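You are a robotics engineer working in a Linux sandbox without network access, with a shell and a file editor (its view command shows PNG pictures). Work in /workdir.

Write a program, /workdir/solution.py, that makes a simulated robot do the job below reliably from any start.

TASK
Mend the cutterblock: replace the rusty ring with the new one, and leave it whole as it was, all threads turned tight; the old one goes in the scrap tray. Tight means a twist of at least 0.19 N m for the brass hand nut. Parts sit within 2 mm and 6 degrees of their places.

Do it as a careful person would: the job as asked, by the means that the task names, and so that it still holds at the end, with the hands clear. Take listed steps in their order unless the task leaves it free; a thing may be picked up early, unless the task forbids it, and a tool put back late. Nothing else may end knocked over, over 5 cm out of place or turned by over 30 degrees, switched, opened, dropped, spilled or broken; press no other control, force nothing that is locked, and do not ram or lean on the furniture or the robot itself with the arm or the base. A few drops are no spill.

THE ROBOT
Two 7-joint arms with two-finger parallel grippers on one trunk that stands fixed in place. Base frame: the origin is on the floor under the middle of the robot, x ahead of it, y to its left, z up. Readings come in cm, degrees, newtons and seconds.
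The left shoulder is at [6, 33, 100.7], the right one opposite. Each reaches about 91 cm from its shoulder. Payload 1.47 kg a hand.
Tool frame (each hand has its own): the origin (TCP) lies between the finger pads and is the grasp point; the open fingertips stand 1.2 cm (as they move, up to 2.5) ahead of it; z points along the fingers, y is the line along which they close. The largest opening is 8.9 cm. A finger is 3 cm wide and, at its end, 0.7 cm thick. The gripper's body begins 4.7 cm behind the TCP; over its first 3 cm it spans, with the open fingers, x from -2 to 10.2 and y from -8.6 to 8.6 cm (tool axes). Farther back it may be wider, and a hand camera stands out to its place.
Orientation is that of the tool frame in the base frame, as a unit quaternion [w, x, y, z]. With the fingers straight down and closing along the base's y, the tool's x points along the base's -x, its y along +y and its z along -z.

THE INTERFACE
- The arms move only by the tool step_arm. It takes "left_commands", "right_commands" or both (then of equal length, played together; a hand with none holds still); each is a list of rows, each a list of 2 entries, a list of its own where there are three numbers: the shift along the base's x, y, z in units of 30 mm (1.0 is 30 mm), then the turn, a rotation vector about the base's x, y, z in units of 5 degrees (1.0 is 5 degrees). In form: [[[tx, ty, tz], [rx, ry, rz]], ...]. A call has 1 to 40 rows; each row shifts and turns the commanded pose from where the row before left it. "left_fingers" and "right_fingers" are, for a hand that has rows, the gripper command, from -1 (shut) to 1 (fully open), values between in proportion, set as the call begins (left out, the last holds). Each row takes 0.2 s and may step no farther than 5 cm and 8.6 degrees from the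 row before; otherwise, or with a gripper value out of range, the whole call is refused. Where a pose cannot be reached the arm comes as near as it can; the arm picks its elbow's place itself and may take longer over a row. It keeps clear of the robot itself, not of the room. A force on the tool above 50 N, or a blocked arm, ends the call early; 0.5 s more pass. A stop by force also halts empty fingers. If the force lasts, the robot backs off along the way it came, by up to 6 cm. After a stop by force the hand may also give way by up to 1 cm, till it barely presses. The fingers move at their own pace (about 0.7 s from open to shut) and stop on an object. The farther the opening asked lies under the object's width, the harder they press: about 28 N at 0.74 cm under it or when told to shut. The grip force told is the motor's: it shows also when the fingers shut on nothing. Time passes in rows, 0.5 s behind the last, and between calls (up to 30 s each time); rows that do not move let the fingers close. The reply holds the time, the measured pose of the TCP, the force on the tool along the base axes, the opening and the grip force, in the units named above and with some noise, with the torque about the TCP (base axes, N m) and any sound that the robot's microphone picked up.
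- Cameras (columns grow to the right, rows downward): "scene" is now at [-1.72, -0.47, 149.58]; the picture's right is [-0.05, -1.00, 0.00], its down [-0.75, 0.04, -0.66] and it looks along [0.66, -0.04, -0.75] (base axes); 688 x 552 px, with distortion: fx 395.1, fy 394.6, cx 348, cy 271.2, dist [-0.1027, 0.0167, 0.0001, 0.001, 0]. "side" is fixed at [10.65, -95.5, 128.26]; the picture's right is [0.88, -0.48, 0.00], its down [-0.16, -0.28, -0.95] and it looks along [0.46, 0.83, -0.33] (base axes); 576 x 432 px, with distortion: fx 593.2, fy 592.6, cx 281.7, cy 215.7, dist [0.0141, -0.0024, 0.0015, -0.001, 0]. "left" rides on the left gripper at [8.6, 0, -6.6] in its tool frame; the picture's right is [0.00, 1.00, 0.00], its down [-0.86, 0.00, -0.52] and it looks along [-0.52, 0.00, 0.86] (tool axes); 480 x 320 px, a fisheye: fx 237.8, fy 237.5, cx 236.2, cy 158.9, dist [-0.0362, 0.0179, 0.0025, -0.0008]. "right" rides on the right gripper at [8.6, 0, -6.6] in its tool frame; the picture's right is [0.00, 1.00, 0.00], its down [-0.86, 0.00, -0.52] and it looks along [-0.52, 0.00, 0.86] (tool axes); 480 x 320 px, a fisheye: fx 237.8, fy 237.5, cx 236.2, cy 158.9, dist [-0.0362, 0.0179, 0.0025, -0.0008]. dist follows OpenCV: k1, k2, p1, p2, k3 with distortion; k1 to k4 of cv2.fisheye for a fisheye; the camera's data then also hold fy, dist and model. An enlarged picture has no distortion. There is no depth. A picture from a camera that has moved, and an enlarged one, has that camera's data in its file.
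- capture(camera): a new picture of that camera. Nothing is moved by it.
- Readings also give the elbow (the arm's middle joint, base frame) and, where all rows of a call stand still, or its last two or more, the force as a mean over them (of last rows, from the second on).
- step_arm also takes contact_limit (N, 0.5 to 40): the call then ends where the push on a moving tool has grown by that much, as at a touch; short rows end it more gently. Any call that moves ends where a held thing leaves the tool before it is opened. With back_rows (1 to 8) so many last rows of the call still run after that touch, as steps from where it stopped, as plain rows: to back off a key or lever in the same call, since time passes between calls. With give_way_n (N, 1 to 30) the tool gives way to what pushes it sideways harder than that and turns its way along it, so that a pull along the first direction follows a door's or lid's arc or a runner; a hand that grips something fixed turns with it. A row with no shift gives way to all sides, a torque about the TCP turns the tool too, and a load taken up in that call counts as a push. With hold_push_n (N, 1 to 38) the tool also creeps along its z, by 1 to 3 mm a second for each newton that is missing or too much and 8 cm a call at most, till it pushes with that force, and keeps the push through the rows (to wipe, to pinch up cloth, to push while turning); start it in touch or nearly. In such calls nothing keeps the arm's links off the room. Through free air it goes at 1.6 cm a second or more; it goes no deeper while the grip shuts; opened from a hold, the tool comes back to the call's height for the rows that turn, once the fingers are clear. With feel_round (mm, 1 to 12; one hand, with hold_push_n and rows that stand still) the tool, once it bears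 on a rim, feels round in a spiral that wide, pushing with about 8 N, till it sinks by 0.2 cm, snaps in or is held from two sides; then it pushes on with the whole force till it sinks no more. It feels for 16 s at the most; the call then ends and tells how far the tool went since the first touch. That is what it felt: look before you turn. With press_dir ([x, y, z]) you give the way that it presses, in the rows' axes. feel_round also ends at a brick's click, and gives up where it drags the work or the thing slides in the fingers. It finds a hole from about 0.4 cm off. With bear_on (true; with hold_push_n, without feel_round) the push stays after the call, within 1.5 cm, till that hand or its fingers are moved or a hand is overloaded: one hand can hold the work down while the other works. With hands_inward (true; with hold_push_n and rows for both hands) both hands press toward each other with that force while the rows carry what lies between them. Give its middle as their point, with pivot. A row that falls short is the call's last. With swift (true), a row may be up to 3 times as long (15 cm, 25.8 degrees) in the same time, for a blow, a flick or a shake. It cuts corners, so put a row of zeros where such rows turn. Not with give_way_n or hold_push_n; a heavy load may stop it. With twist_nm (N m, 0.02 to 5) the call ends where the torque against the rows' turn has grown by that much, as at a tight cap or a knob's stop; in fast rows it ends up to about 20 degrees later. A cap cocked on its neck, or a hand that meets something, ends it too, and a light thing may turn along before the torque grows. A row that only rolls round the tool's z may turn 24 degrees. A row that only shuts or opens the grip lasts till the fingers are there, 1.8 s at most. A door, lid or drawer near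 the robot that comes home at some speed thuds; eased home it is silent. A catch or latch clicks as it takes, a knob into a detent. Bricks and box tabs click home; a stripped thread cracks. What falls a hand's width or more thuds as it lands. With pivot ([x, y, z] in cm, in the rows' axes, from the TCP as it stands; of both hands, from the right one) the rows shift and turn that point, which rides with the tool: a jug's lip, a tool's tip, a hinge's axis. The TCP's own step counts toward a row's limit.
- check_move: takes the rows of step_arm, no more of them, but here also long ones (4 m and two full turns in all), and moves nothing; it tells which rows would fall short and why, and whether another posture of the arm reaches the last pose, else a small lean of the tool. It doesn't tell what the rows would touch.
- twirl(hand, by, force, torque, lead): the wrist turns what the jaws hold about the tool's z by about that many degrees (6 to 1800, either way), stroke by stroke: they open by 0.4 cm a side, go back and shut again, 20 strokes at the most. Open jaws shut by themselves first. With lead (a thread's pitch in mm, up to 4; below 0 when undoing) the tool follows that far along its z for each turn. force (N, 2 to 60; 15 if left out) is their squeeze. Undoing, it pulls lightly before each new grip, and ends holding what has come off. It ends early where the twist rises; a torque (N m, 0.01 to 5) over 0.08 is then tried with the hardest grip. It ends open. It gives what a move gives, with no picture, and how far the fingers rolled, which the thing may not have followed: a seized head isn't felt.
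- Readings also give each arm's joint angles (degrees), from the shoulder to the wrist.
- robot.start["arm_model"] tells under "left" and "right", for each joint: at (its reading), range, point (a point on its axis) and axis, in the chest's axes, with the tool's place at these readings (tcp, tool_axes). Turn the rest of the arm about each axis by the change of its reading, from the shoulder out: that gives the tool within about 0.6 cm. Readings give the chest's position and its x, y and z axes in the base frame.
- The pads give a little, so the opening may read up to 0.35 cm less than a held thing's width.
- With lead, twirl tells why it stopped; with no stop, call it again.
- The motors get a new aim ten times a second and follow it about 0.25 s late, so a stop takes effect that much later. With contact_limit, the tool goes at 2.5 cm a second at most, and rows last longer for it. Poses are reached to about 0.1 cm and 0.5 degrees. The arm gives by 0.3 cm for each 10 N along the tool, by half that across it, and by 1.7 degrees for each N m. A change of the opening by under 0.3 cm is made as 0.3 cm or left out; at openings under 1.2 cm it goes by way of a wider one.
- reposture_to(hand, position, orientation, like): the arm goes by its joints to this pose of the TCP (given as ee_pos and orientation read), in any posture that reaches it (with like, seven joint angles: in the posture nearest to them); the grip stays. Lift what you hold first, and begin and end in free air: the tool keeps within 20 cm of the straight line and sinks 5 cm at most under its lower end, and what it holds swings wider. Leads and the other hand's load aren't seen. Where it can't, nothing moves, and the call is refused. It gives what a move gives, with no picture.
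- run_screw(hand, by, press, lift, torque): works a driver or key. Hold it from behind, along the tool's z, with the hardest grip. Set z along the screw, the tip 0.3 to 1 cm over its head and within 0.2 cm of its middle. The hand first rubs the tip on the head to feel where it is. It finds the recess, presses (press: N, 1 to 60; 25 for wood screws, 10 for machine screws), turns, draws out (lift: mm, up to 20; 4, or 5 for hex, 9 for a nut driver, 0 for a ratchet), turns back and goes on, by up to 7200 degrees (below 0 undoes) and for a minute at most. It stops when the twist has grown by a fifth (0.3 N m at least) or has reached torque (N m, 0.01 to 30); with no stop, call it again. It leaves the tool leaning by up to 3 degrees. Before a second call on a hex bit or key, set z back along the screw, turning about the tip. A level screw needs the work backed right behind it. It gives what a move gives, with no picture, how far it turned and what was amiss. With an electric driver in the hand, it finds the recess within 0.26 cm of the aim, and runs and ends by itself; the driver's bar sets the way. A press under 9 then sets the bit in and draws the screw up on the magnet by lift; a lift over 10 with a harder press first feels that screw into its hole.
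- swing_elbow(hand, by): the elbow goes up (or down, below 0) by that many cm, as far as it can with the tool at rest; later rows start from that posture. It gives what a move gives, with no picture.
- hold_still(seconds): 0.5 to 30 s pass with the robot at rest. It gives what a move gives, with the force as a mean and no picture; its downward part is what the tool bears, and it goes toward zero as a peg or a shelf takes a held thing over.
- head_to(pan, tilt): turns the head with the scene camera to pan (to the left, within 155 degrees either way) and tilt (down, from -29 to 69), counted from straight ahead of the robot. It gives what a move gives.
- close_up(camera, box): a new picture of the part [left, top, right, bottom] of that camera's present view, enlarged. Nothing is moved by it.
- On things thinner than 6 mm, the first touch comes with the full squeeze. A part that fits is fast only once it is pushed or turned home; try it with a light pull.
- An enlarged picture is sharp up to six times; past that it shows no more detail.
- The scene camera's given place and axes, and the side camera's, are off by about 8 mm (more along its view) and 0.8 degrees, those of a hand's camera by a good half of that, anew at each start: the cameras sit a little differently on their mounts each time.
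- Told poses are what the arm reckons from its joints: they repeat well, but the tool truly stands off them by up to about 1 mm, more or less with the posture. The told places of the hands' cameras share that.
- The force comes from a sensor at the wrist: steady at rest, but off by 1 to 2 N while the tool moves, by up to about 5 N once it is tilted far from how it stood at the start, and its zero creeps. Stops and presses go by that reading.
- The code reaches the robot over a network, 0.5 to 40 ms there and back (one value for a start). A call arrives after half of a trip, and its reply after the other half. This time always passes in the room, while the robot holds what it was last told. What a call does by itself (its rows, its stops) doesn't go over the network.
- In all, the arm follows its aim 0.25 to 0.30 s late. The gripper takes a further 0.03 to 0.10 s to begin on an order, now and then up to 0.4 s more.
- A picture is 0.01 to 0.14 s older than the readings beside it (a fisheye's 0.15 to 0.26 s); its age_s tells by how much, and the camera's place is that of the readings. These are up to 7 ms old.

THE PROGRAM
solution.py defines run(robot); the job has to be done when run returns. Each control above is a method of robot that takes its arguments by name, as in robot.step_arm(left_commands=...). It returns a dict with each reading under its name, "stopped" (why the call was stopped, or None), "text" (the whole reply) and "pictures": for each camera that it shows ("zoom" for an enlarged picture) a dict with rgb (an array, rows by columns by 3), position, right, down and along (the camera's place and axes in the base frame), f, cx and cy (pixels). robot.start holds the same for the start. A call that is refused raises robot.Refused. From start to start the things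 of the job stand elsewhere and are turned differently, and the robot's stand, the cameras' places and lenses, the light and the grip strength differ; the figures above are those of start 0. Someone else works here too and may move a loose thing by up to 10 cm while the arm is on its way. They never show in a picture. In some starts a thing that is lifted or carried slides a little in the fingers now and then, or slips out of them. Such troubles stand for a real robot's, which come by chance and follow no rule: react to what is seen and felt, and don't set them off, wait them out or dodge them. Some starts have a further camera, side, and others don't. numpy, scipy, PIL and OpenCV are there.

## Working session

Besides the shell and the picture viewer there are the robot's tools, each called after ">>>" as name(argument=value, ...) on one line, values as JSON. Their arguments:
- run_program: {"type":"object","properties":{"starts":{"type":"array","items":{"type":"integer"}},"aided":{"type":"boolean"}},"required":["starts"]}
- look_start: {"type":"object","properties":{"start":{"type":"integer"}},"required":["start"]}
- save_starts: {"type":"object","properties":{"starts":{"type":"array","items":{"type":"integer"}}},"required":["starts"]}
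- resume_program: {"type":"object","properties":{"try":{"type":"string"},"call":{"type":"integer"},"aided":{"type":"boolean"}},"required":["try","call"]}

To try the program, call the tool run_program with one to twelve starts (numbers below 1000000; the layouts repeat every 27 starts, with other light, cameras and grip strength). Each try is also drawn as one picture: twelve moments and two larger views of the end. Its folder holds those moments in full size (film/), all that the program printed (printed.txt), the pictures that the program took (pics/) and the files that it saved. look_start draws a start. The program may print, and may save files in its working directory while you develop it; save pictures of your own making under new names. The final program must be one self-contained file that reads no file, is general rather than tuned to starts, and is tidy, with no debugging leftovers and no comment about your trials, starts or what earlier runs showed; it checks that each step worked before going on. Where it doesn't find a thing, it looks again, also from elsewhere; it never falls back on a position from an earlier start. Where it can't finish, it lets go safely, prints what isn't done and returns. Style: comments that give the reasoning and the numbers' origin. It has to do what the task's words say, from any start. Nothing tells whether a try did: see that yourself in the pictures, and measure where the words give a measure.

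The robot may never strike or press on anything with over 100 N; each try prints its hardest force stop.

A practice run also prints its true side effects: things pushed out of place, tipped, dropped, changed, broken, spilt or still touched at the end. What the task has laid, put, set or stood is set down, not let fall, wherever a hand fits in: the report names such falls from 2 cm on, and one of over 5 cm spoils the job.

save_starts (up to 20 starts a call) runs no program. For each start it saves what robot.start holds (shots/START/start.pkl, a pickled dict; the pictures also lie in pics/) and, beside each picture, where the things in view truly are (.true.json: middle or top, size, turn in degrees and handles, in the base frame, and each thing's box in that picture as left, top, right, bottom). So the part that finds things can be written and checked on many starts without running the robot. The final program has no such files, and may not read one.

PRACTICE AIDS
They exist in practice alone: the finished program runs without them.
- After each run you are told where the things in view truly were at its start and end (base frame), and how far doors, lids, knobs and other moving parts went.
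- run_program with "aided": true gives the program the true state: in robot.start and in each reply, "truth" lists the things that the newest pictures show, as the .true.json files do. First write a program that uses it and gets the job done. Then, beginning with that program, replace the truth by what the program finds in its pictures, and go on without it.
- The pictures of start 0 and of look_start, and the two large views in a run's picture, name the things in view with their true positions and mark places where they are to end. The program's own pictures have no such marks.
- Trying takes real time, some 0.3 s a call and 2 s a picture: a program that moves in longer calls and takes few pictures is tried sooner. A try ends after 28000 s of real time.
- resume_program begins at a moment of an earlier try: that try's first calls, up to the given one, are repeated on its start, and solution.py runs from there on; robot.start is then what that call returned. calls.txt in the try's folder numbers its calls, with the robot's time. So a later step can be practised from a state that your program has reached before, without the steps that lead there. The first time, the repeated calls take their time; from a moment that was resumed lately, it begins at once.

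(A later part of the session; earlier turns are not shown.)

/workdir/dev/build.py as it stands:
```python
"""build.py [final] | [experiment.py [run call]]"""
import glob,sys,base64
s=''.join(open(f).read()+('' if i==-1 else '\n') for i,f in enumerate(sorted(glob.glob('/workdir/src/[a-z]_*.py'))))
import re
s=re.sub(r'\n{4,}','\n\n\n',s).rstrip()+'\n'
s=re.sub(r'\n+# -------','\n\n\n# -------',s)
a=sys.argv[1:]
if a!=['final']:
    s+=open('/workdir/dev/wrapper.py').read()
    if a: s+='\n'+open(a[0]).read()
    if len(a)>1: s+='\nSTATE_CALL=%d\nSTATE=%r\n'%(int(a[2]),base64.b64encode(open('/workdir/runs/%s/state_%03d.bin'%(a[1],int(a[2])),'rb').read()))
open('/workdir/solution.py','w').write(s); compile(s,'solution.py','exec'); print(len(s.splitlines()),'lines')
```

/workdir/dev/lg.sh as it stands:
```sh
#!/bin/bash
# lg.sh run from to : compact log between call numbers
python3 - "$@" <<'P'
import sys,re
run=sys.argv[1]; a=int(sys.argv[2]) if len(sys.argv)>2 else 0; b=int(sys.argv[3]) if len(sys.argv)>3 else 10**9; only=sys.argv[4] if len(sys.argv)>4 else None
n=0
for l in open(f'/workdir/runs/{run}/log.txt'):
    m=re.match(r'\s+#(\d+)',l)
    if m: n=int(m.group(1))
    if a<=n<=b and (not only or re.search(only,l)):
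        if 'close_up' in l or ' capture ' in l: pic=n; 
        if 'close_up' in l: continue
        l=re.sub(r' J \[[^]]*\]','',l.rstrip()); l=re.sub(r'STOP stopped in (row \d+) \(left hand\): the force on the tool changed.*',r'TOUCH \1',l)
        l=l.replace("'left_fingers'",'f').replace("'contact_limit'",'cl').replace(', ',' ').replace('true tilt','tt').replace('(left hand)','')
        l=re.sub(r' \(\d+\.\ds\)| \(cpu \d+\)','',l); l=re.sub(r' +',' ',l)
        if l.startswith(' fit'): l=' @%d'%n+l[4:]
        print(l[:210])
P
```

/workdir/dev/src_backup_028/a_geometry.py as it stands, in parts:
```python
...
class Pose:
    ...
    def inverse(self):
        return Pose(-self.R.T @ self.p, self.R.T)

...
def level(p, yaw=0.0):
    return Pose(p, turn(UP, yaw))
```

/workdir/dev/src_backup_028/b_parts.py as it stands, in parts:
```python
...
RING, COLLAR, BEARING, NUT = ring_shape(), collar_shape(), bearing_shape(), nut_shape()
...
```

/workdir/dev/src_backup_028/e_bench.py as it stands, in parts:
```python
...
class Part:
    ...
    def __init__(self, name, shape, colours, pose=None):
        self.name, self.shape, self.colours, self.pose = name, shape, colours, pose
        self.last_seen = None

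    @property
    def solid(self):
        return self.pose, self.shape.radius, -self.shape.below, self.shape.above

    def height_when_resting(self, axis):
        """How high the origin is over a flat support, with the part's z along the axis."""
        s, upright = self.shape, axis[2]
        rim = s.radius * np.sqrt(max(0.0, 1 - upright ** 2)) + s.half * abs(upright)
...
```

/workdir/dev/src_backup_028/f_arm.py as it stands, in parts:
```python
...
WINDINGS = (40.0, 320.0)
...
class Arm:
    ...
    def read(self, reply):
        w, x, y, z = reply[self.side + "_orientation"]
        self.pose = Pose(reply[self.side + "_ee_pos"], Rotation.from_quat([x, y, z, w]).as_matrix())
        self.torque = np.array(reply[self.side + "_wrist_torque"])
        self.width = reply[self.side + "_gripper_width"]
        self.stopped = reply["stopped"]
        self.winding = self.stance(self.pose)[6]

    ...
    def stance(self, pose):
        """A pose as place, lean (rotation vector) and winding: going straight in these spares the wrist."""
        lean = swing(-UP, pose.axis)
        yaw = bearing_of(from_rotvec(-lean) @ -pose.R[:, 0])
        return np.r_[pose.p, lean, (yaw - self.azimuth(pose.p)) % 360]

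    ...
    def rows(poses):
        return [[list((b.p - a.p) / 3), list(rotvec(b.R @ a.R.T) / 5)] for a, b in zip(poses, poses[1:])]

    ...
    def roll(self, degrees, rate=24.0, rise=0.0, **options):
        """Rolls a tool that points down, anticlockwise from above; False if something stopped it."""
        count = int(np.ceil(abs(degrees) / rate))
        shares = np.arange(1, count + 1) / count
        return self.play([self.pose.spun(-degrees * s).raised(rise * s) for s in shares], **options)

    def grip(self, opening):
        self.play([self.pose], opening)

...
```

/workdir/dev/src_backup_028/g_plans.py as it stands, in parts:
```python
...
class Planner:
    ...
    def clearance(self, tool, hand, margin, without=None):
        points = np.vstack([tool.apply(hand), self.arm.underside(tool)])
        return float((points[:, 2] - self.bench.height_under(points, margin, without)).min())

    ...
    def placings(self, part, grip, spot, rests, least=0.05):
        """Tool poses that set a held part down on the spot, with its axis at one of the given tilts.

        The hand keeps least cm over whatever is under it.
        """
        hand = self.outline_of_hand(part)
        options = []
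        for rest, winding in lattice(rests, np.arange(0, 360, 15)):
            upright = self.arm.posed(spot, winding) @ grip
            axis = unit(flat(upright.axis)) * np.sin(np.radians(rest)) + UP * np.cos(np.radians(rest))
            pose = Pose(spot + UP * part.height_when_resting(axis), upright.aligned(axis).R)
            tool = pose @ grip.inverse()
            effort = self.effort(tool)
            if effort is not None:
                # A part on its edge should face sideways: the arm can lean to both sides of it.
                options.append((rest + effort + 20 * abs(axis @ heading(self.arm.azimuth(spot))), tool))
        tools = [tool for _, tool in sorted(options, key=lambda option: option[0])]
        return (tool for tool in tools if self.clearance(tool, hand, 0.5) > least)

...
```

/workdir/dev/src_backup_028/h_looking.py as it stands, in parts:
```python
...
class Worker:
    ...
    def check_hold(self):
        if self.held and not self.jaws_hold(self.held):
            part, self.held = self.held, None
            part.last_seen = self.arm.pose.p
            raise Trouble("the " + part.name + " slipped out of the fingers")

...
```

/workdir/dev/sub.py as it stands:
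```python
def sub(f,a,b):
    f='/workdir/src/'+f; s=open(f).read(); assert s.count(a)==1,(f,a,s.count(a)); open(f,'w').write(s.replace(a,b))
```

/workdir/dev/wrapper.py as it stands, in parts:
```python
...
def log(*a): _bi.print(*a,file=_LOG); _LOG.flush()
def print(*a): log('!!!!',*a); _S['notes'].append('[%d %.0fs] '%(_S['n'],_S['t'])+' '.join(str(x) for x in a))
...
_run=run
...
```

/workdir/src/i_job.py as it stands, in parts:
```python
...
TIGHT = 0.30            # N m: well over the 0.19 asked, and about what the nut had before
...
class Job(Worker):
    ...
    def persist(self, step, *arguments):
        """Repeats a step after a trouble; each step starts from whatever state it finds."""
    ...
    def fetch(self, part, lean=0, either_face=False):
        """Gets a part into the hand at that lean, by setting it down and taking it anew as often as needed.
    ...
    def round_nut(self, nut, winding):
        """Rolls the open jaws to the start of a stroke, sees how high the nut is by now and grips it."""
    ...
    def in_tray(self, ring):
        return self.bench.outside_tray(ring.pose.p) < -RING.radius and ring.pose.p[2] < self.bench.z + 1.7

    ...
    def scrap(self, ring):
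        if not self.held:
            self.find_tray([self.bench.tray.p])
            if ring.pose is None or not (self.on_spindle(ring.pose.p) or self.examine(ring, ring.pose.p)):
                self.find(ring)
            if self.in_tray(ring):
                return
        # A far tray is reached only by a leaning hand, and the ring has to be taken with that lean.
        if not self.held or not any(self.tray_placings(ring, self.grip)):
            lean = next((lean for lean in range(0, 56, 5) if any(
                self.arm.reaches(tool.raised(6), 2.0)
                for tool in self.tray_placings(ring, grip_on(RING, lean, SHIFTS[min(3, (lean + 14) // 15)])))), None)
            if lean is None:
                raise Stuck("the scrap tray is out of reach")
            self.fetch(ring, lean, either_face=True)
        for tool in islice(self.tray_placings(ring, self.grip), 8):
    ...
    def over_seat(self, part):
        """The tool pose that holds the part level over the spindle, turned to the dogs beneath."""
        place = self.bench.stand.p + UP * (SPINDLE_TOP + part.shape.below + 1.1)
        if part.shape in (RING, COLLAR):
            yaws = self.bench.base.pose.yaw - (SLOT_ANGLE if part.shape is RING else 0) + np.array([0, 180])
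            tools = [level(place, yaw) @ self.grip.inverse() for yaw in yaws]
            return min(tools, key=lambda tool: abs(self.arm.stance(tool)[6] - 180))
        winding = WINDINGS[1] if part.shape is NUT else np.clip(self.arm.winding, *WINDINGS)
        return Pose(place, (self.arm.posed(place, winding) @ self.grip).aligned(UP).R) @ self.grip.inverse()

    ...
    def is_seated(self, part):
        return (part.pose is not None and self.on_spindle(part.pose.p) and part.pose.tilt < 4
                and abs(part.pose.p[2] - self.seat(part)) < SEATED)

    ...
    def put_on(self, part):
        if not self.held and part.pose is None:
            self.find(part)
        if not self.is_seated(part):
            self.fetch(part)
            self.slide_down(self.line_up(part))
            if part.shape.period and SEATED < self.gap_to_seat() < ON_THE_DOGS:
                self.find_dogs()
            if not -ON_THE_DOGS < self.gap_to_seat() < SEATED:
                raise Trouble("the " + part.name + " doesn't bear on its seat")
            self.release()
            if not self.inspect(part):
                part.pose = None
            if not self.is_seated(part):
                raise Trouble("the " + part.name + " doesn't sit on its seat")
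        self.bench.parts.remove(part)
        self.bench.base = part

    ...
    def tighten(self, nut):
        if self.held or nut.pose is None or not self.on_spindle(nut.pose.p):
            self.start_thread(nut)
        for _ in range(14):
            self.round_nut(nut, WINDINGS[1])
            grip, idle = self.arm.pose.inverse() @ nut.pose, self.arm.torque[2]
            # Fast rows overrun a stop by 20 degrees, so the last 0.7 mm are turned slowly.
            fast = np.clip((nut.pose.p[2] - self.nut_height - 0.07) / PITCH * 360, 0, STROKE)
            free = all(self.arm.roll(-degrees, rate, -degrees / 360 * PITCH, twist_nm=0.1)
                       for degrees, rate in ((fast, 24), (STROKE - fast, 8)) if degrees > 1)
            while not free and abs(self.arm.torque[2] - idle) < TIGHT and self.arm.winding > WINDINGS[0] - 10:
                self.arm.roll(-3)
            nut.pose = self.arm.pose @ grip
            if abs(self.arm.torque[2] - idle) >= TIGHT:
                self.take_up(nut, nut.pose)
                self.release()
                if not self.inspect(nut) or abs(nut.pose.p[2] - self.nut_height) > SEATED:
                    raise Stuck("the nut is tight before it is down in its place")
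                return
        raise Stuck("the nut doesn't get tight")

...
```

```bash
cd /workdir && for x in "71 234 256" "101 199 222" "103 214 236"; do set -- $x; echo "=== $1"; bash dev/lg.sh 031_start$1 $2 $3 | cut -c1-200; done
```

```text
=== 71
 #235 369s 2 [59.6 28.46 80.05] F [0.4 0.1 -0.3] T [-0.02 0.05 0.01] w 6.34
 #236 371s 9 {cl: 6} [59.65 28.57 76.48] F [0.0 0.2 -0.4] T [-0.03 0.0 0.01] w 6.34
 #237 373s 1 {f: -1.0} [59.68 28.56 76.51] F [0.1 0.0 -0.4] T [0.01 0.02 0.01] w 4.93
 #238 374s 3 {cl: 12} [59.64 28.58 78.0] F [-0.1 -0.1 -2.1] T [0.01 -0.02 0.02] w 4.93
LINE_UP collar
 #239 376s 15 [66.87 25.49 88.39] F [0.4 -0.2 -0.5] T [0.03 0.03 0.01] w 0.0 STOP stopped in row 6 : the held thing left the tool; the commanded pose is now the measured one
!!!! Trying again: the collar slipped out of the fingers
BACK_OFF
 #240 377s 1 {f: 0.24} [66.87 25.5 88.43] F [0.1 0.0 -0.5] T [0.0 0.0 0.01] w 5.47
 #241 378s 1 {cl: 12} [66.87 25.5 88.43] F [0.1 -0.1 -0.5] T [0.01 0.0 0.01] w 5.47
PUT_ON collar
FIND collar
 #242 381s 11 {f: 1.0} [74.54 22.16 93.02] F [0.1 -0.2 -0.4] T [0.03 0.01 0.01] w 8.89
 @244 find_on_spindle collar q 0.47 [74.67 22.24 84.47] yaw -128.3 tilt 174.3 | err [11.47 -4.46 9.87] yaw -18.3 tt 0 top collar
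 #245 386s 12 {f: 1.0} [66.89 25.98 100.95] F [0.1 -0.1 -0.5] T [0.02 0.01 0.01] w 8.89
 #247 capture left []
 @249 examine collar q 0.88 [63.22 26.82 74.49] yaw -0.0 tilt 0.2 | err [ 0.02 0.12 -0.11] yaw -70.0 tt 0 top collar
PICK collar 0 False
 #251 394s 12 {f: 0.42} [63.3 26.84 80.09] F [0.1 -0.2 -0.5] T [0.03 0.0 0.02] w 6.26
 @253 inspect collar q 0.95 [63.25 26.81 74.61] yaw 2.3 tilt 0.3 | err [0.05 0.11 0.01] yaw -67.7 tt 0 top collar
 #255 397s 2 [63.19 26.79 80.11] F [0.1 -0.1 -0.2] T [0.02 0.02 0.02] w 6.26
 #256 399s 9 {cl: 6} [63.36 26.77 76.58] F [0.4 -0.1 -0.5] T [0.01 0.05 0.02] w 6.26
=== 101
 #199 301s 20 [55.18 22.75 82.83] F [0.2 -0.2 -2.8] T [0.02 0.0 0.0] w 5.8
 #201 capture left []
 @203 measure_grip ring q 0.77 [54.45 22.94 80.69] yaw 108.9 tilt 0.3 | err [ 0.05 0.04 -0.01] yaw -0.1 tt 0 ring
 #204 307s 14 {cl: 5} [55.17 22.84 79.15] F [-0.4 0.0 -0.9] T [0.02 -0.08 0.01] w 0.43 STOP stopped in row 10 : the held thing left the tool; the commanded pose is now the measured one
!!!! Trying again: the new ring slipped out of the fingers
BACK_OFF
 #205 308s 1 {f: 0.24} [55.17 22.82 79.15] F [-0.1 -0.1 -0.4] T [0.02 -0.02 0.01] w 5.52
 #206 309s 1 {cl: 12} [55.17 22.82 79.15] F [-0.2 -0.4 -0.3] T [0.07 -0.04 0.02] w 5.52
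PUT_ON new ring
FIND new ring
 #207 313s 17 {f: 1.0} [55.06 22.36 100.97] F [0.1 -0.2 -0.5] T [0.04 0.01 0.0] w 8.88
 #209 capture left []
 @211 examine ring q 0.85 [54.41 23.06 74.71] yaw 108.8 tilt 0.5 | err [0.12 0.06 0.01] yaw -0.2 tt 0 ring
PICK new ring 0 False
 #213 322s 12 {f: 0.6} [54.34 23.07 79.89] F [0.2 0.1 -0.6] T [0.0 0.04 0.0] w 7.08
 @215 inspect ring q 0.81 [54.39 23.03 74.67] yaw 108.5 tilt 0.3 | err [ 0.09 0.03 -0.03] yaw -0.5 tt 0 ring
 #217 326s 2 [54.46 23.07 79.91] F [-0.4 -0.3 -0.7] T [0.06 -0.05 0.01] w 7.08
 #218 328s 9 {cl: 6} [54.38 22.98 76.39] F [-0.1 0.1 -0.3] T [0.0 -0.01 0.01] w 7.08
 #219 330s 1 {f: -1.0} [54.34 22.97 76.4] F [-0.8 0.0 0.2] T [0.05 -0.05 0.0] w 5.8
 #220 331s 3 {cl: 12} [54.35 22.89 77.91] F [0.0 0.3 -2.9] T [-0.04 0.0 0.0] w 5.8
LINE_UP new ring
 #221 336s 18 [69.68 17.09 91.83] F [0.1 -0.2 -3.2] T [0.04 0.02 0.0] w 5.8
=== 103
 #215 326s 2 [54.55 27.48 79.89] F [0.3 -0.2 0.2] T [0.02 0.05 0.01] w 7.12
 #216 329s 9 {cl: 6} [54.55 27.58 76.32] F [0.3 0.0 0.2] T [-0.02 0.05 0.01] w 7.12
 #217 330s 1 {f: -1.0} [54.55 27.6 76.39] F [0.0 -0.5 0.2] T [0.07 0.09 0.01] w 5.8
 #218 331s 3 {cl: 12} [54.48 27.67 77.83] F [0.1 -0.4 -2.3] T [0.06 0.02 0.01] w 5.8
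LINE_UP ring
 #219 333s 15 [60.73 25.2 87.03] F [0.3 -0.3 0.5] T [0.04 0.05 0.01] w 0.0 STOP stopped in row 6 : the held thing left the tool; the commanded pose is now the measured one
!!!! Trying again: the ring slipped out of the fingers
BACK_OFF
 #220 334s 1 {f: 0.24} [60.71 25.17 87.06] F [0.3 -0.1 0.0] T [0.0 0.04 0.01] w 5.53
 #221 335s 1 {cl: 12} [60.71 25.17 87.06] F [0.5 0.0 0.1] T [-0.01 0.07 0.01] w 5.53
PUT_ON ring
FIND ring
 #222 339s 12 {f: 1.0} [69.55 21.94 92.87] F [0.2 -0.1 0.3] T [0.02 0.03 0.01] w 8.88
 @224 find_on_spindle ring q 0.56 [69.47 21.88 82.84] yaw 30.6 tilt 16.7 | err [ 0.02 -0.11 0.33] yaw 0.6 tt 0 ring
 #225 344s 10 {f: 1.0} [60.86 25.64 101.02] F [0.4 -0.2 0.2] T [0.03 0.07 0.01] w 8.88
 #227 capture left []
 @229 examine ring q 0.91 [57.19 26.53 74.63] yaw 55.2 tilt 0.6 | err [ 0.09 -0.08 -0.07] yaw -0.8 tt 0 ring
PICK ring 0 False
 #231 352s 12 {f: 0.6} [57.16 26.54 79.95] F [0.4 -0.2 0.2] T [0.02 0.07 0.01] w 7.08
 @233 inspect ring q 0.89 [57.17 26.51 74.68] yaw 55.8 tilt 0.3 | err [ 0.07 -0.09 -0.02] yaw -0.2 tt 0 ring
 #235 356s 2 [57.17 26.51 79.83] F [0.5 -0.1 0.0] T [0.0 0.07 0.01] w 7.08
 #236 358s 9 {cl: 6} [57.2 26.53 76.4] F [0.3 -0.3 0.1] T [0.05 0.05 0.01] w 7.08
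```

```bash
cd /workdir && cat > /tmp/ed.py <<'E'
exec(open('/workdir/dev/sub.py').read())
sub('e_bench.py','''        self.last_seen = None

''','''        self.last_seen = None
        self.fell = False

    def has_just_fallen(self):
        """Tells of a slip, once. A part that fell into its place is taken up again and set down properly."""
        fell, self.fell = self.fell, False
        return fell

''')
sub('h_looking.py','''            part.last_seen = self.arm.pose.p
            raise''','''            part.last_seen, part.fell = self.arm.pose.p, True
            raise''')
sub('i_job.py','''            if self.in_tray(ring):
                return
''','''            if not ring.has_just_fallen() and self.in_tray(ring):
                return
''')
sub('i_job.py','''        if not self.is_seated(part):
            self.fetch(part)
''','''        if part.has_just_fallen() or not self.is_seated(part):
            self.fetch(part)
''')
sub('i_job.py','''        winding = WINDINGS[1] if part.shape is NUT else np.clip(self.arm.winding, *WINDINGS)
''','''        # The nut needs a whole stroke ahead of it; the bearing gets the turn that it had.
        as_it_was = self.arm.stance(level(place) @ self.grip.inverse())[6]
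        winding = WINDINGS[1] if part.shape is NUT else np.clip(as_it_was, *WINDINGS)
''')
E
python3 /tmp/ed.py; python3 - <<'E'
import re,glob
for f in sorted(glob.glob('/workdir/runs/031*/log.txt')):
    L=open(f).read().split('TIGHTEN')[-1].split('SCRAP')[0].split('\n')
    i=max(k for k,l in enumerate(L) if "'left_fingers': -1.0" in l)
    T=[re.search(r' T \[([^\]]+)\]',l) for l in L[i:]]
    print(f.split('/')[-2],[t[1].split(',')[2].strip() for t in T if t])
E
bash dev/lg.sh 031_start105 318 345 | cut -c1-200; ls runs/031_start105/state*
```

```text
031_start101 ['0.03', '0.04', '-0.18', '0.21', '0.22', '0.25', '0.25', '0.32', '0.33', '0.0', '0.0']
031_start102 ['0.0', '0.01', '-0.16', '0.19', '0.22', '0.27', '0.12', '0.28', '0.31', '-0.01', '-0.01']
031_start103 ['0.02', '0.03', '-0.22', '0.25', '0.31', '0.34', '0.01', '0.01']
031_start104 ['-0.01', '0.05', '-0.09', '0.24', '0.28', '0.28', '0.35', '0.01', '0.01']
031_start105 ['0.02', '-0.12', '0.16', '0.19', '0.25', '0.28', '0.31', '0.34', '0.0', '0.0']
031_start106 ['-0.02', '0.03', '-0.26', '0.27', '0.31', '-0.02', '-0.02']
031_start107 ['-0.01', '0.05', '-0.15', '0.17', '0.2', '0.24', '0.28', '0.31', '0.0', '-0.01']
031_start108 ['0.05', '0.06', '-0.2', '0.27', '0.31', '0.35', '0.02', '0.02']
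031_start109 ['0.02', '0.05', '-0.21', '0.24', '0.26', '0.26', '0.13', '0.3', '0.34', '0.0', '0.0']
031_start41 ['0.0', '-0.02', '-0.17', '0.17', '0.22', '0.26', '0.27', '0.33', '-0.01', '0.0']
031_start47 ['0.02', '0.05', '-0.29', '0.0', '0.0']
031_start71 ['0.02', '0.06', '-0.17', '0.24', '0.27', '0.31', '0.34', '0.01', '0.02']
 #318 494s 2 [69.52 12.03 90.38] F [0.6 0.1 -0.2] T [-0.01 0.08 0.01] w 5.52
 #319 495s 1 {f: -1.0} [69.51 12.01 90.4] F [0.4 0.1 -0.1] T [-0.02 0.06 0.0] w 4.15
 #320 499s 11 {'twist_nm': 0.1} [69.53 12.06 90.26] F [0.3 -0.4 -0.1] T [0.01 0.05 0.01] w 4.15
 #321 500s 4 {'twist_nm': 0.1} [69.54 12.05 90.25] F [0.6 -0.2 0.0] T [0.01 0.06 0.04] w 4.15
 #322 501s 1 {f: 0.24} [69.54 12.05 90.25] F [0.4 0.0 0.0] T [0.0 0.05 0.0] w 5.47
 #323 504s 12 [69.56 12.08 90.31] F [0.3 0.2 -0.1] T [-0.02 0.03 0.0] w 5.47
 @325 inspect nut q 0.97 [69.59 12.02 88.45] yaw 62.7 tilt 0.3 | err [ 0.09 0.02 -0.1 ] yaw -0.3 tt 0 brass hand nut
 #326 507s 2 [69.67 11.96 90.26] F [0.5 0.3 -0.1] T [-0.05 0.06 0.0] w 5.47
 #327 508s 1 {f: -1.0} [69.58 11.88 90.28] F [-2.0 -0.8 0.6] T [-0.01 0.07 0.02] w 4.15
 #328 514s 35 {'twist_nm': 0.1} [69.51 12.06 90.15] F [1.9 -2.4 -0.1] T [-0.04 0.19 -0.12] w 4.13 STOP stopped in row 29 : the torque grew by the amount asked; the commanded pose is now the measured o
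 #329 515s 1 [69.51 12.07 90.15] F [1.6 -2.2 -0.2] T [0.0 0.11 0.16] w 4.13
 #330 515s 1 [69.51 12.07 90.15] F [1.4 -2.4 -0.2] T [0.0 0.08 0.19] w 4.13
 #331 516s 1 [69.51 12.07 90.15] F [1.1 -2.8 -0.1] T [-0.02 0.08 0.25] w 4.13
 #332 517s 1 [69.51 12.09 90.15] F [1.4 -2.8 -0.1] T [-0.03 0.1 0.28] w 4.13
 #333 518s 1 [69.52 12.1 90.14] F [1.3 -3.0 -0.1] T [-0.01 0.09 0.31] w 4.13
 #334 518s 1 [69.53 12.11 90.14] F [1.3 -2.9 -0.1] T [-0.01 0.07 0.34] w 4.13
 #335 519s 1 {f: 0.24} [69.52 12.22 90.14] F [0.6 0.0 0.1] T [-0.02 0.07 0.0] w 5.45
 #336 520s 2 [69.48 12.21 93.66] F [0.6 0.1 0.0] T [-0.02 0.07 0.0] w 5.45
 @338 inspect nut q 0.92 [69.6 12.13 88.33] yaw -162.8 tilt 0.2 | err [ 0.1 0.13 -0.12] yaw 0.2 tt 0 brass hand nut
== state 338
SCRAP rusty ring
FIND_TRAY
 #339 526s 13 {f: 1.0} [54.75 -8.44 101.01] F [0.7 0.1 0.0] T [-0.02 0.08 0.0] w 8.83
 #341 capture left []
 @341_box q 0.92 [ 66.27 -17.77 73.98] yaw 84 [([66.4 -18.2 74.4] -96.0)]
 @343 examine ring q 0.85 [ 66.42 -17.39 74.99] yaw -0.5 tilt 0.4 | err [ 0.11 0.21 -0.11] yaw -0.5 tt 0 rusty ring
== state 343
BACK_OFF
 #344 532s 1 {cl: 12} [54.76 -8.44 101.01] F [0.7 0.1 0.0] T [-0.02 0.08 0.0] w 8.83
 #345 538s 25 {f: 1.0} [47.98 36.97 105.65] F [0.6 0.0 -0.1] T [0.0 0.07 0.0] w 8.83
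== state 345
!!!! The cutterblock is mended.
runs/031_start105/state_000.bin
runs/031_start105/state_002.bin
runs/031_start105/state_030.bin
runs/031_start105/state_099.bin
runs/031_start105/state_118.bin
runs/031_start105/state_137.bin
runs/031_start105/state_140.bin
runs/031_start105/state_159.bin
runs/031_start105/state_162.bin
runs/031_start105/state_186.bin
runs/031_start105/state_209.bin
runs/031_start105/state_229.bin
runs/031_start105/state_249.bin
runs/031_start105/state_269.bin
runs/031_start105/state_285.bin
runs/031_start105/state_338.bin
runs/031_start105/state_343.bin
runs/031_start105/state_345.bin
```

```bash
cd /workdir && cat > /tmp/ed.py <<'E'
exec(open('/workdir/dev/sub.py').read())
sub('i_job.py','''            while not free and abs(self.arm.torque[2] - idle) < TIGHT and''','''            # A stop lets the hand spring back, so the torque is built up anew in small steps.
            while not free and self.arm.torque[2] - idle < TIGHT and''')
sub('i_job.py','''            if abs(self.arm.torque[2] - idle) >= TIGHT:''','''            if self.arm.torque[2] - idle >= TIGHT:''')
E
python3 /tmp/ed.py; cat > dev/e_break.py <<'E'
def experiment(job):
    nut=[p for p in job.bench.parts if p.shape is NUT][0]; a=job.arm
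    job.round_nut(nut,180); idle=a.torque[2]; T=[]
    for i in range(22):
        a.roll(2); T.append('%.2f'%(a.torque[2]-idle))
    print(' '.join(T))
E
python3 dev/build.py dev/e_break.py 031_start105 345
```

```text
2024 lines
```

>>> resume_program(try="031_start105", call=345, aided=true)

```text
start 105: the program ran to its end; ended at 570 s after 36 calls; force stops 0; side effects: sh nut is still touched; picture: runs/032_start105/film.png
truly, at the start (base frame, cm): ring middle [69.5, 12.0, 77.1], turned -70.0 degrees; ring middle [69.5, 12.0, 78.5], turned -50.0 degrees; ring middle [69.5, 12.0, 79.9], turned -30.0 degrees; ring middle [69.5, 12.0, 81.3], turned -10.0 degrees; ring middle [63.1, -3.1, 74.9], turned -116.0 degrees; ring middle [69.5, 12.0, 84.1], turned 30.0 degrees; top collar middle [69.5, 12.0, 85.2], turned 50.0 degrees; guide bearing middle [69.5, 12.0, 86.5], turned -90.0 degrees; brass hand nut middle [69.5, 12.0, 88.1], turned -90.0 degrees; rusty ring middle [69.5, 12.0, 82.7], turned 10.0 degrees; scrap tray top [66.4, -18.2, 74.4], turned -96.0 degrees; setting stand middle [69.5, 12.0, 81.2], turned -90.0 degrees
truly, at the end (base frame, cm): ring middle [69.5, 12.0, 77.1], turned -70.0 degrees; ring middle [69.5, 12.0, 78.5], turned -50.0 degrees; ring middle [69.5, 12.0, 79.9], turned -30.0 degrees; ring middle [69.5, 12.0, 81.3], turned -10.0 degrees; ring middle [69.5, 12.0, 82.7], turned -170.0 degrees; ring middle [69.5, 12.0, 84.1], turned 30.0 degrees; top collar middle [69.5, 12.0, 85.2], turned 49.0 degrees; guide bearing middle [69.5, 12.0, 86.5], turned -94.0 degrees; brass hand nut middle [69.5, 12.0, 88.2], turned -179.0 degrees; rusty ring middle [66.3, -17.6, 75.3], turned -20.0 degrees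; scrap tray top [66.4, -18.2, 74.4], turned -96.0 degrees; setting stand middle [69.5, 12.0, 81.2], turned -90.0 degrees; leaflet middle [91.8, -1.8, 87.3], turned -81.0 degrees; scrap tray middle [66.4, -18.2, 75.2], turned -96.0 degrees; grooved post middle [58.5, -60.5, 82.3], turned -90.0 degrees
[381 570s] -0.34 -0.33 -0.31 -0.27 -0.24 -0.21 -0.18 -0.16 -0.14 -0.11 -0.08 -0.05 -0.06 -0.06 -0.05 -0.06 -0.05 -0.04 -0.06 -0.07 -0.06 -0.06
calls 381 robot 570 s real 52 s cpu 3 s
```

View /workdir/runs/031_start47/film.png

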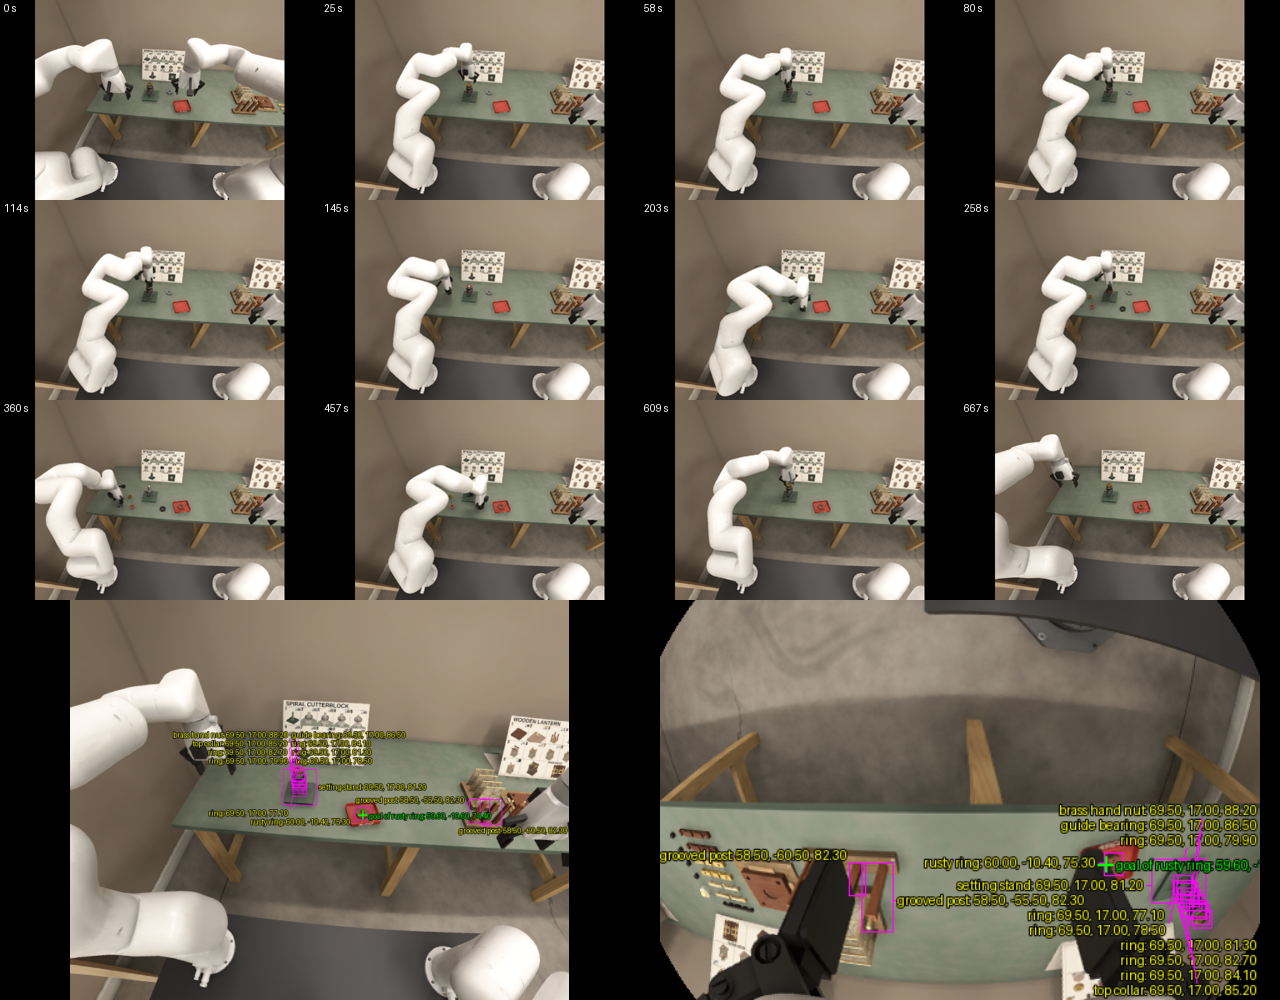

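```bash
cd /workdir && ls runs/031_start106/state* | tr '\n' ' '; cat > dev/e_fell.py <<'E'
def experiment(job):
    ring=job.args[0]; ring.fell=True
    job.persist(job.scrap,ring); job.persist(job.clear_away)
E
python3 dev/build.py dev/e_fell.py 031_start105 338
```

```text
runs/031_start106/state_000.bin runs/031_start106/state_002.bin runs/031_start106/state_030.bin runs/031_start106/state_099.bin runs/031_start106/state_118.bin runs/031_start106/state_137.bin runs/031_start106/state_140.bin runs/031_start106/state_159.bin runs/031_start106/state_162.bin runs/031_start106/state_186.bin runs/031_start106/state_218.bin runs/031_start106/state_238.bin runs/031_start106/state_261.bin runs/031_start106/state_281.bin runs/031_start106/state_297.bin runs/031_start106/state_346.bin runs/031_start106/state_351.bin runs/031_start106/state_353.bin 2021 lines
```

>>> resume_program(try="031_start105", call=338, aided=true)

```text
start 105: the program ran to its end; ended at 529 s after 6 calls; force stops 0; side effects: none; picture: runs/033_start105/film.png
truly, at the start (base frame, cm): ring middle [69.5, 12.0, 77.1], turned -70.0 degrees; ring middle [69.5, 12.0, 78.5], turned -50.0 degrees; ring middle [69.5, 12.0, 79.9], turned -30.0 degrees; ring middle [69.5, 12.0, 81.3], turned -10.0 degrees; ring middle [63.1, -3.1, 74.9], turned -116.0 degrees; ring middle [69.5, 12.0, 84.1], turned 30.0 degrees; top collar middle [69.5, 12.0, 85.2], turned 50.0 degrees; guide bearing middle [69.5, 12.0, 86.5], turned -90.0 degrees; brass hand nut middle [69.5, 12.0, 88.1], turned -90.0 degrees; rusty ring middle [69.5, 12.0, 82.7], turned 10.0 degrees; scrap tray top [66.4, -18.2, 74.4], turned -96.0 degrees; setting stand middle [69.5, 12.0, 81.2], turned -90.0 degrees
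truly, at the end (base frame, cm): ring middle [69.5, 12.0, 77.1], turned -70.0 degrees; ring middle [69.5, 12.0, 78.5], turned -50.0 degrees; ring middle [69.5, 12.0, 79.9], turned -30.0 degrees; ring middle [69.5, 12.0, 81.3], turned -10.0 degrees; ring middle [69.5, 12.0, 82.7], turned -170.0 degrees; ring middle [69.5, 12.0, 84.1], turned 30.0 degrees; top collar middle [69.5, 12.0, 85.2], turned 49.0 degrees; guide bearing middle [69.5, 12.0, 86.5], turned -94.0 degrees; brass hand nut middle [69.5, 12.0, 88.2], turned 137.0 degrees; rusty ring middle [66.3, -17.6, 75.3], turned -20.0 degrees; scrap tray top [66.4, -18.2, 74.4], turned -96.0 degrees; scrap tray middle [66.4, -18.2, 75.2], turned -96.0 degrees; setting stand middle [69.5, 12.0, 81.2], turned -90.0 degrees; leaflet middle [91.8, -1.8, 87.3], turned -81.0 degrees; grooved post middle [58.5, -60.5, 82.3], turned -90.0 degrees
; open('state_%03d.bin'%_S['n'],'wb').write(_dump(s)); log('== state',_S['n']); return _persist(s,step,*a)
                                                                                                   ~~~~~~~~^^^^^^^^^^^
  File "solution.py", line 1492, in persist
    return step(*arguments)
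  File "solution.py", line 1972, in g
    return f(s,*a,**k)
  File "solution.py", line 1730, in scrap
    raise Stuck("the scrap tray is out of reach")
<run_path>.Stuck: the scrap tray is out of reach

calls 344 robot 529 s real 8 s cpu 5 s
```

```bash
cd /workdir && cat > /tmp/ed.py <<'E'
exec(open('/workdir/dev/sub.py').read())
sub('g_plans.py','''self.clearance(tool, hand, 0.5) > least)''','''self.clearance(tool, hand, 0.5, part) > least)''')
E
python3 /tmp/ed.py; python3 dev/build.py dev/e_fell.py 031_start105 338
```

```text
2021 lines
```

>>> resume_program(try="031_start105", call=338, aided=true)

```text
start 105: the program ran to its end; ended at 568 s after 30 calls; force stops 0; side effects: none; picture: runs/034_start105/film.png
truly, at the start (base frame, cm): ring middle [69.5, 12.0, 77.1], turned -70.0 degrees; ring middle [69.5, 12.0, 78.5], turned -50.0 degrees; ring middle [69.5, 12.0, 79.9], turned -30.0 degrees; ring middle [69.5, 12.0, 81.3], turned -10.0 degrees; ring middle [63.1, -3.1, 74.9], turned -116.0 degrees; ring middle [69.5, 12.0, 84.1], turned 30.0 degrees; top collar middle [69.5, 12.0, 85.2], turned 50.0 degrees; guide bearing middle [69.5, 12.0, 86.5], turned -90.0 degrees; brass hand nut middle [69.5, 12.0, 88.1], turned -90.0 degrees; rusty ring middle [69.5, 12.0, 82.7], turned 10.0 degrees; scrap tray top [66.4, -18.2, 74.4], turned -96.0 degrees; setting stand middle [69.5, 12.0, 81.2], turned -90.0 degrees
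truly, at the end (base frame, cm): ring middle [69.5, 12.0, 77.1], turned -70.0 degrees; ring middle [69.5, 12.0, 78.5], turned -50.0 degrees; ring middle [69.5, 12.0, 79.9], turned -30.0 degrees; ring middle [69.5, 12.0, 81.3], turned -10.0 degrees; ring middle [69.5, 12.0, 82.7], turned -170.0 degrees; ring middle [69.5, 12.0, 84.1], turned 30.0 degrees; top collar middle [69.5, 12.0, 85.2], turned 49.0 degrees; guide bearing middle [69.5, 12.0, 86.5], turned -94.0 degrees; brass hand nut middle [69.5, 12.0, 88.2], turned 137.0 degrees; rusty ring middle [66.2, -17.8, 75.3], turned -20.0 degrees; scrap tray top [66.4, -18.2, 74.4], turned -96.0 degrees; grooved post middle [58.5, -60.5, 82.3], turned -90.0 degrees; setting stand middle [69.5, 12.0, 81.2], turned -90.0 degrees
calls 368 robot 568 s real 36 s cpu 10 s
```

```bash
cd /workdir && bash dev/lg.sh 034_start105 | cut -c1-180 | head -70; python3 dev/build.py dev/e_fell.py 031_start106 346
```

```text
== state 339
SCRAP rusty ring
FIND_TRAY
 #340 526s 13 {f: 1.0} [54.76 -8.36 100.99] F [0.5 0.0 -0.1] T [-0.01 0.06 0.0] w 8.83
 #342 capture left []
 @342_box q 0.92 [ 66.25 -17.77 73.98] yaw 84 [([66.4 -18.2 74.4] -96.0)]
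 @344 examine ring q 0.84 [ 66.41 -17.39 74.97] yaw -0.4 tilt 0.5 | err [ 0.11 0.2 -0.13] yaw -0.4 tt 0 rusty ring
PICK rusty ring 25 True
 #346 536s 21 {f: 0.6} [66.78 -17.47 80.86] F [0.7 0.1 -0.3] T [-0.01 0.06 -0.02] w 7.03
 @348 inspect ring q 0.86 [ 66.35 -17.47 75.06] yaw -0.2 tilt 0.6 | err [ 0.05 0.13 -0.04] yaw -0.2 tt 0 rusty ring
 #350 541s 2 [66.73 -17.6 80.84] F [0.8 -0.1 -0.3] T [0.01 0.06 -0.01] w 7.03
 #351 543s 9 {cl: 6} [66.69 -17.5 77.32] F [0.8 0.1 -0.1] T [-0.01 0.08 -0.01] w 7.03
 #352 544s 1 {f: -1.0} [66.68 -17.52 77.35] F [0.7 0.1 -0.1] T [0.0 0.05 -0.02] w 5.81
 #353 546s 3 {cl: 12} [66.7 -17.48 78.79] F [0.5 -0.1 -2.8] T [0.01 0.01 -0.01] w 5.81
 #355 548s 6 [66.57 -17.79 81.83] F [0.7 0.2 -2.4] T [-0.02 0.06 -0.03] w 5.81
 #357 capture left []
 @359 measure_grip ring q 0.84 [ 66.26 -17.68 79.55] yaw 0.0 tilt 0.6 | err [ 0.06 0.12 -0.05] yaw 0.0 tt 0 rusty ring
 #360 553s 10 {cl: 5} [66.62 -17.84 78.12] F [0.6 0.1 -2.2] T [-0.01 0.05 -0.03] w 5.81
 #361 556s 17 {cl: 5} [66.62 -17.83 77.34] F [0.9 -0.2 -1.5] T [0.02 0.05 -0.01] w 5.81 TOUCH row 11
 #362 556s 1 {f: 0.6} [66.62 -17.84 77.36] F [0.8 -0.1 -0.2] T [0.02 0.07 -0.01] w 7.13
 #363 558s 2 [66.53 -17.77 80.81] F [0.2 0.4 -0.6] T [-0.04 -0.03 -0.03] w 7.13
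 @365 inspect ring q 0.86 [ 66.3 -17.7 75.04] yaw 0.0 tilt 0.5 | err [ 0.1 0.09 -0.06] yaw 0.0 tt 0 rusty ring
== state 365
BACK_OFF
 #366 561s 1 {f: 0.89} [66.55 -17.79 80.84] F [0.7 0.0 -0.1] T [0.01 0.05 0.0] w 8.45
 #367 562s 1 {cl: 12} [66.54 -17.79 80.84] F [0.7 -0.1 -0.2] T [0.02 0.05 0.0] w 8.45
 #368 568s 23 {f: 1.0} [48.0 36.86 105.68] F [0.6 0.0 -0.2] T [0.0 0.08 -0.01] w 8.88
2021 lines
```

>>> resume_program(try="031_start106", call=346, aided=true)

```text
start 106: the program ran to its end; ended at 596 s after 30 calls; force stops 0; side effects: none; picture: runs/035_start106/film.png
truly, at the start (base frame, cm): ring middle [74.5, 22.0, 77.1], turned -70.0 degrees; ring middle [74.5, 22.0, 78.5], turned -50.0 degrees; ring middle [74.5, 22.0, 79.9], turned -30.0 degrees; ring middle [74.5, 22.0, 81.3], turned -10.0 degrees; ring middle [70.7, 6.6, 74.9], turned 125.0 degrees; ring middle [74.5, 22.0, 84.1], turned 30.0 degrees; top collar middle [74.5, 22.0, 85.2], turned 50.0 degrees; guide bearing middle [74.5, 22.0, 86.5], turned -90.0 degrees; brass hand nut middle [74.5, 22.0, 88.1], turned -90.0 degrees; rusty ring middle [74.5, 22.0, 82.7], turned 10.0 degrees; scrap tray top [81.3, -8.2, 74.4], turned -83.0 degrees
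truly, at the end (base frame, cm): ring middle [74.5, 22.0, 77.1], turned -70.0 degrees; ring middle [74.5, 22.0, 78.5], turned -50.0 degrees; ring middle [74.5, 22.0, 79.9], turned -29.0 degrees; ring middle [74.5, 22.0, 81.3], turned -9.0 degrees; ring middle [74.5, 22.0, 82.7], turned -170.0 degrees; ring middle [74.5, 22.0, 84.1], turned 30.0 degrees; top collar middle [74.5, 22.0, 85.2], turned 49.0 degrees; guide bearing middle [74.5, 22.0, 86.5], turned -95.0 degrees; brass hand nut middle [74.5, 22.0, 88.2], turned 140.0 degrees; rusty ring middle [81.0, -8.2, 75.3], turned -24.0 degrees; scrap tray top [81.3, -8.2, 74.4], turned -83.0 degrees; setting stand middle [74.5, 22.0, 81.2], turned -90.0 degrees; grooved post middle [63.5, -50.5, 82.3], turned -90.0 degrees
calls 376 robot 596 s real 33 s cpu 8 s
```

```bash
cd /workdir && cat > dev/e_drop.py <<'E'
SEED=1
def experiment(job):
    r=job.robot; real=r.step_arm; count=[0]
    rng=np.random.default_rng(int(r.start['pictures']['scene']['rgb'].sum())+SEED)
    def step_arm(**k):
        j=_S['job']; rows=k.get('left_commands')
        if j.held and rows and 'left_fingers' not in k and 'hold_push_n' not in k and count[0]<4 and rng.random()<(0.04 if 'contact_limit' in k else 0.16):
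            count[0]+=1; n=int(rng.integers(len(rows)*0.4,len(rows)))
            if n:
                rep=real(**{**k,'left_commands':rows[:n]})
                if rep['stopped']: return rep
            real(left_commands=[[[0,0,0],[0,0,0]]],left_fingers=1.0)
            rep=dict(real(left_commands=[[[0,0,0],[0,0,0]]],left_fingers=-1.0)); rep['stopped']='the held thing left the tool'
            print('DROP',j.held.name,rep['left_ee_pos'],rep['left_gripper_width'])
            return rep
        return real(**k)
    r.step_arm=step_arm
    _run(r)
E
python3 dev/build.py dev/e_drop.py
```

```text
2033 lines
```

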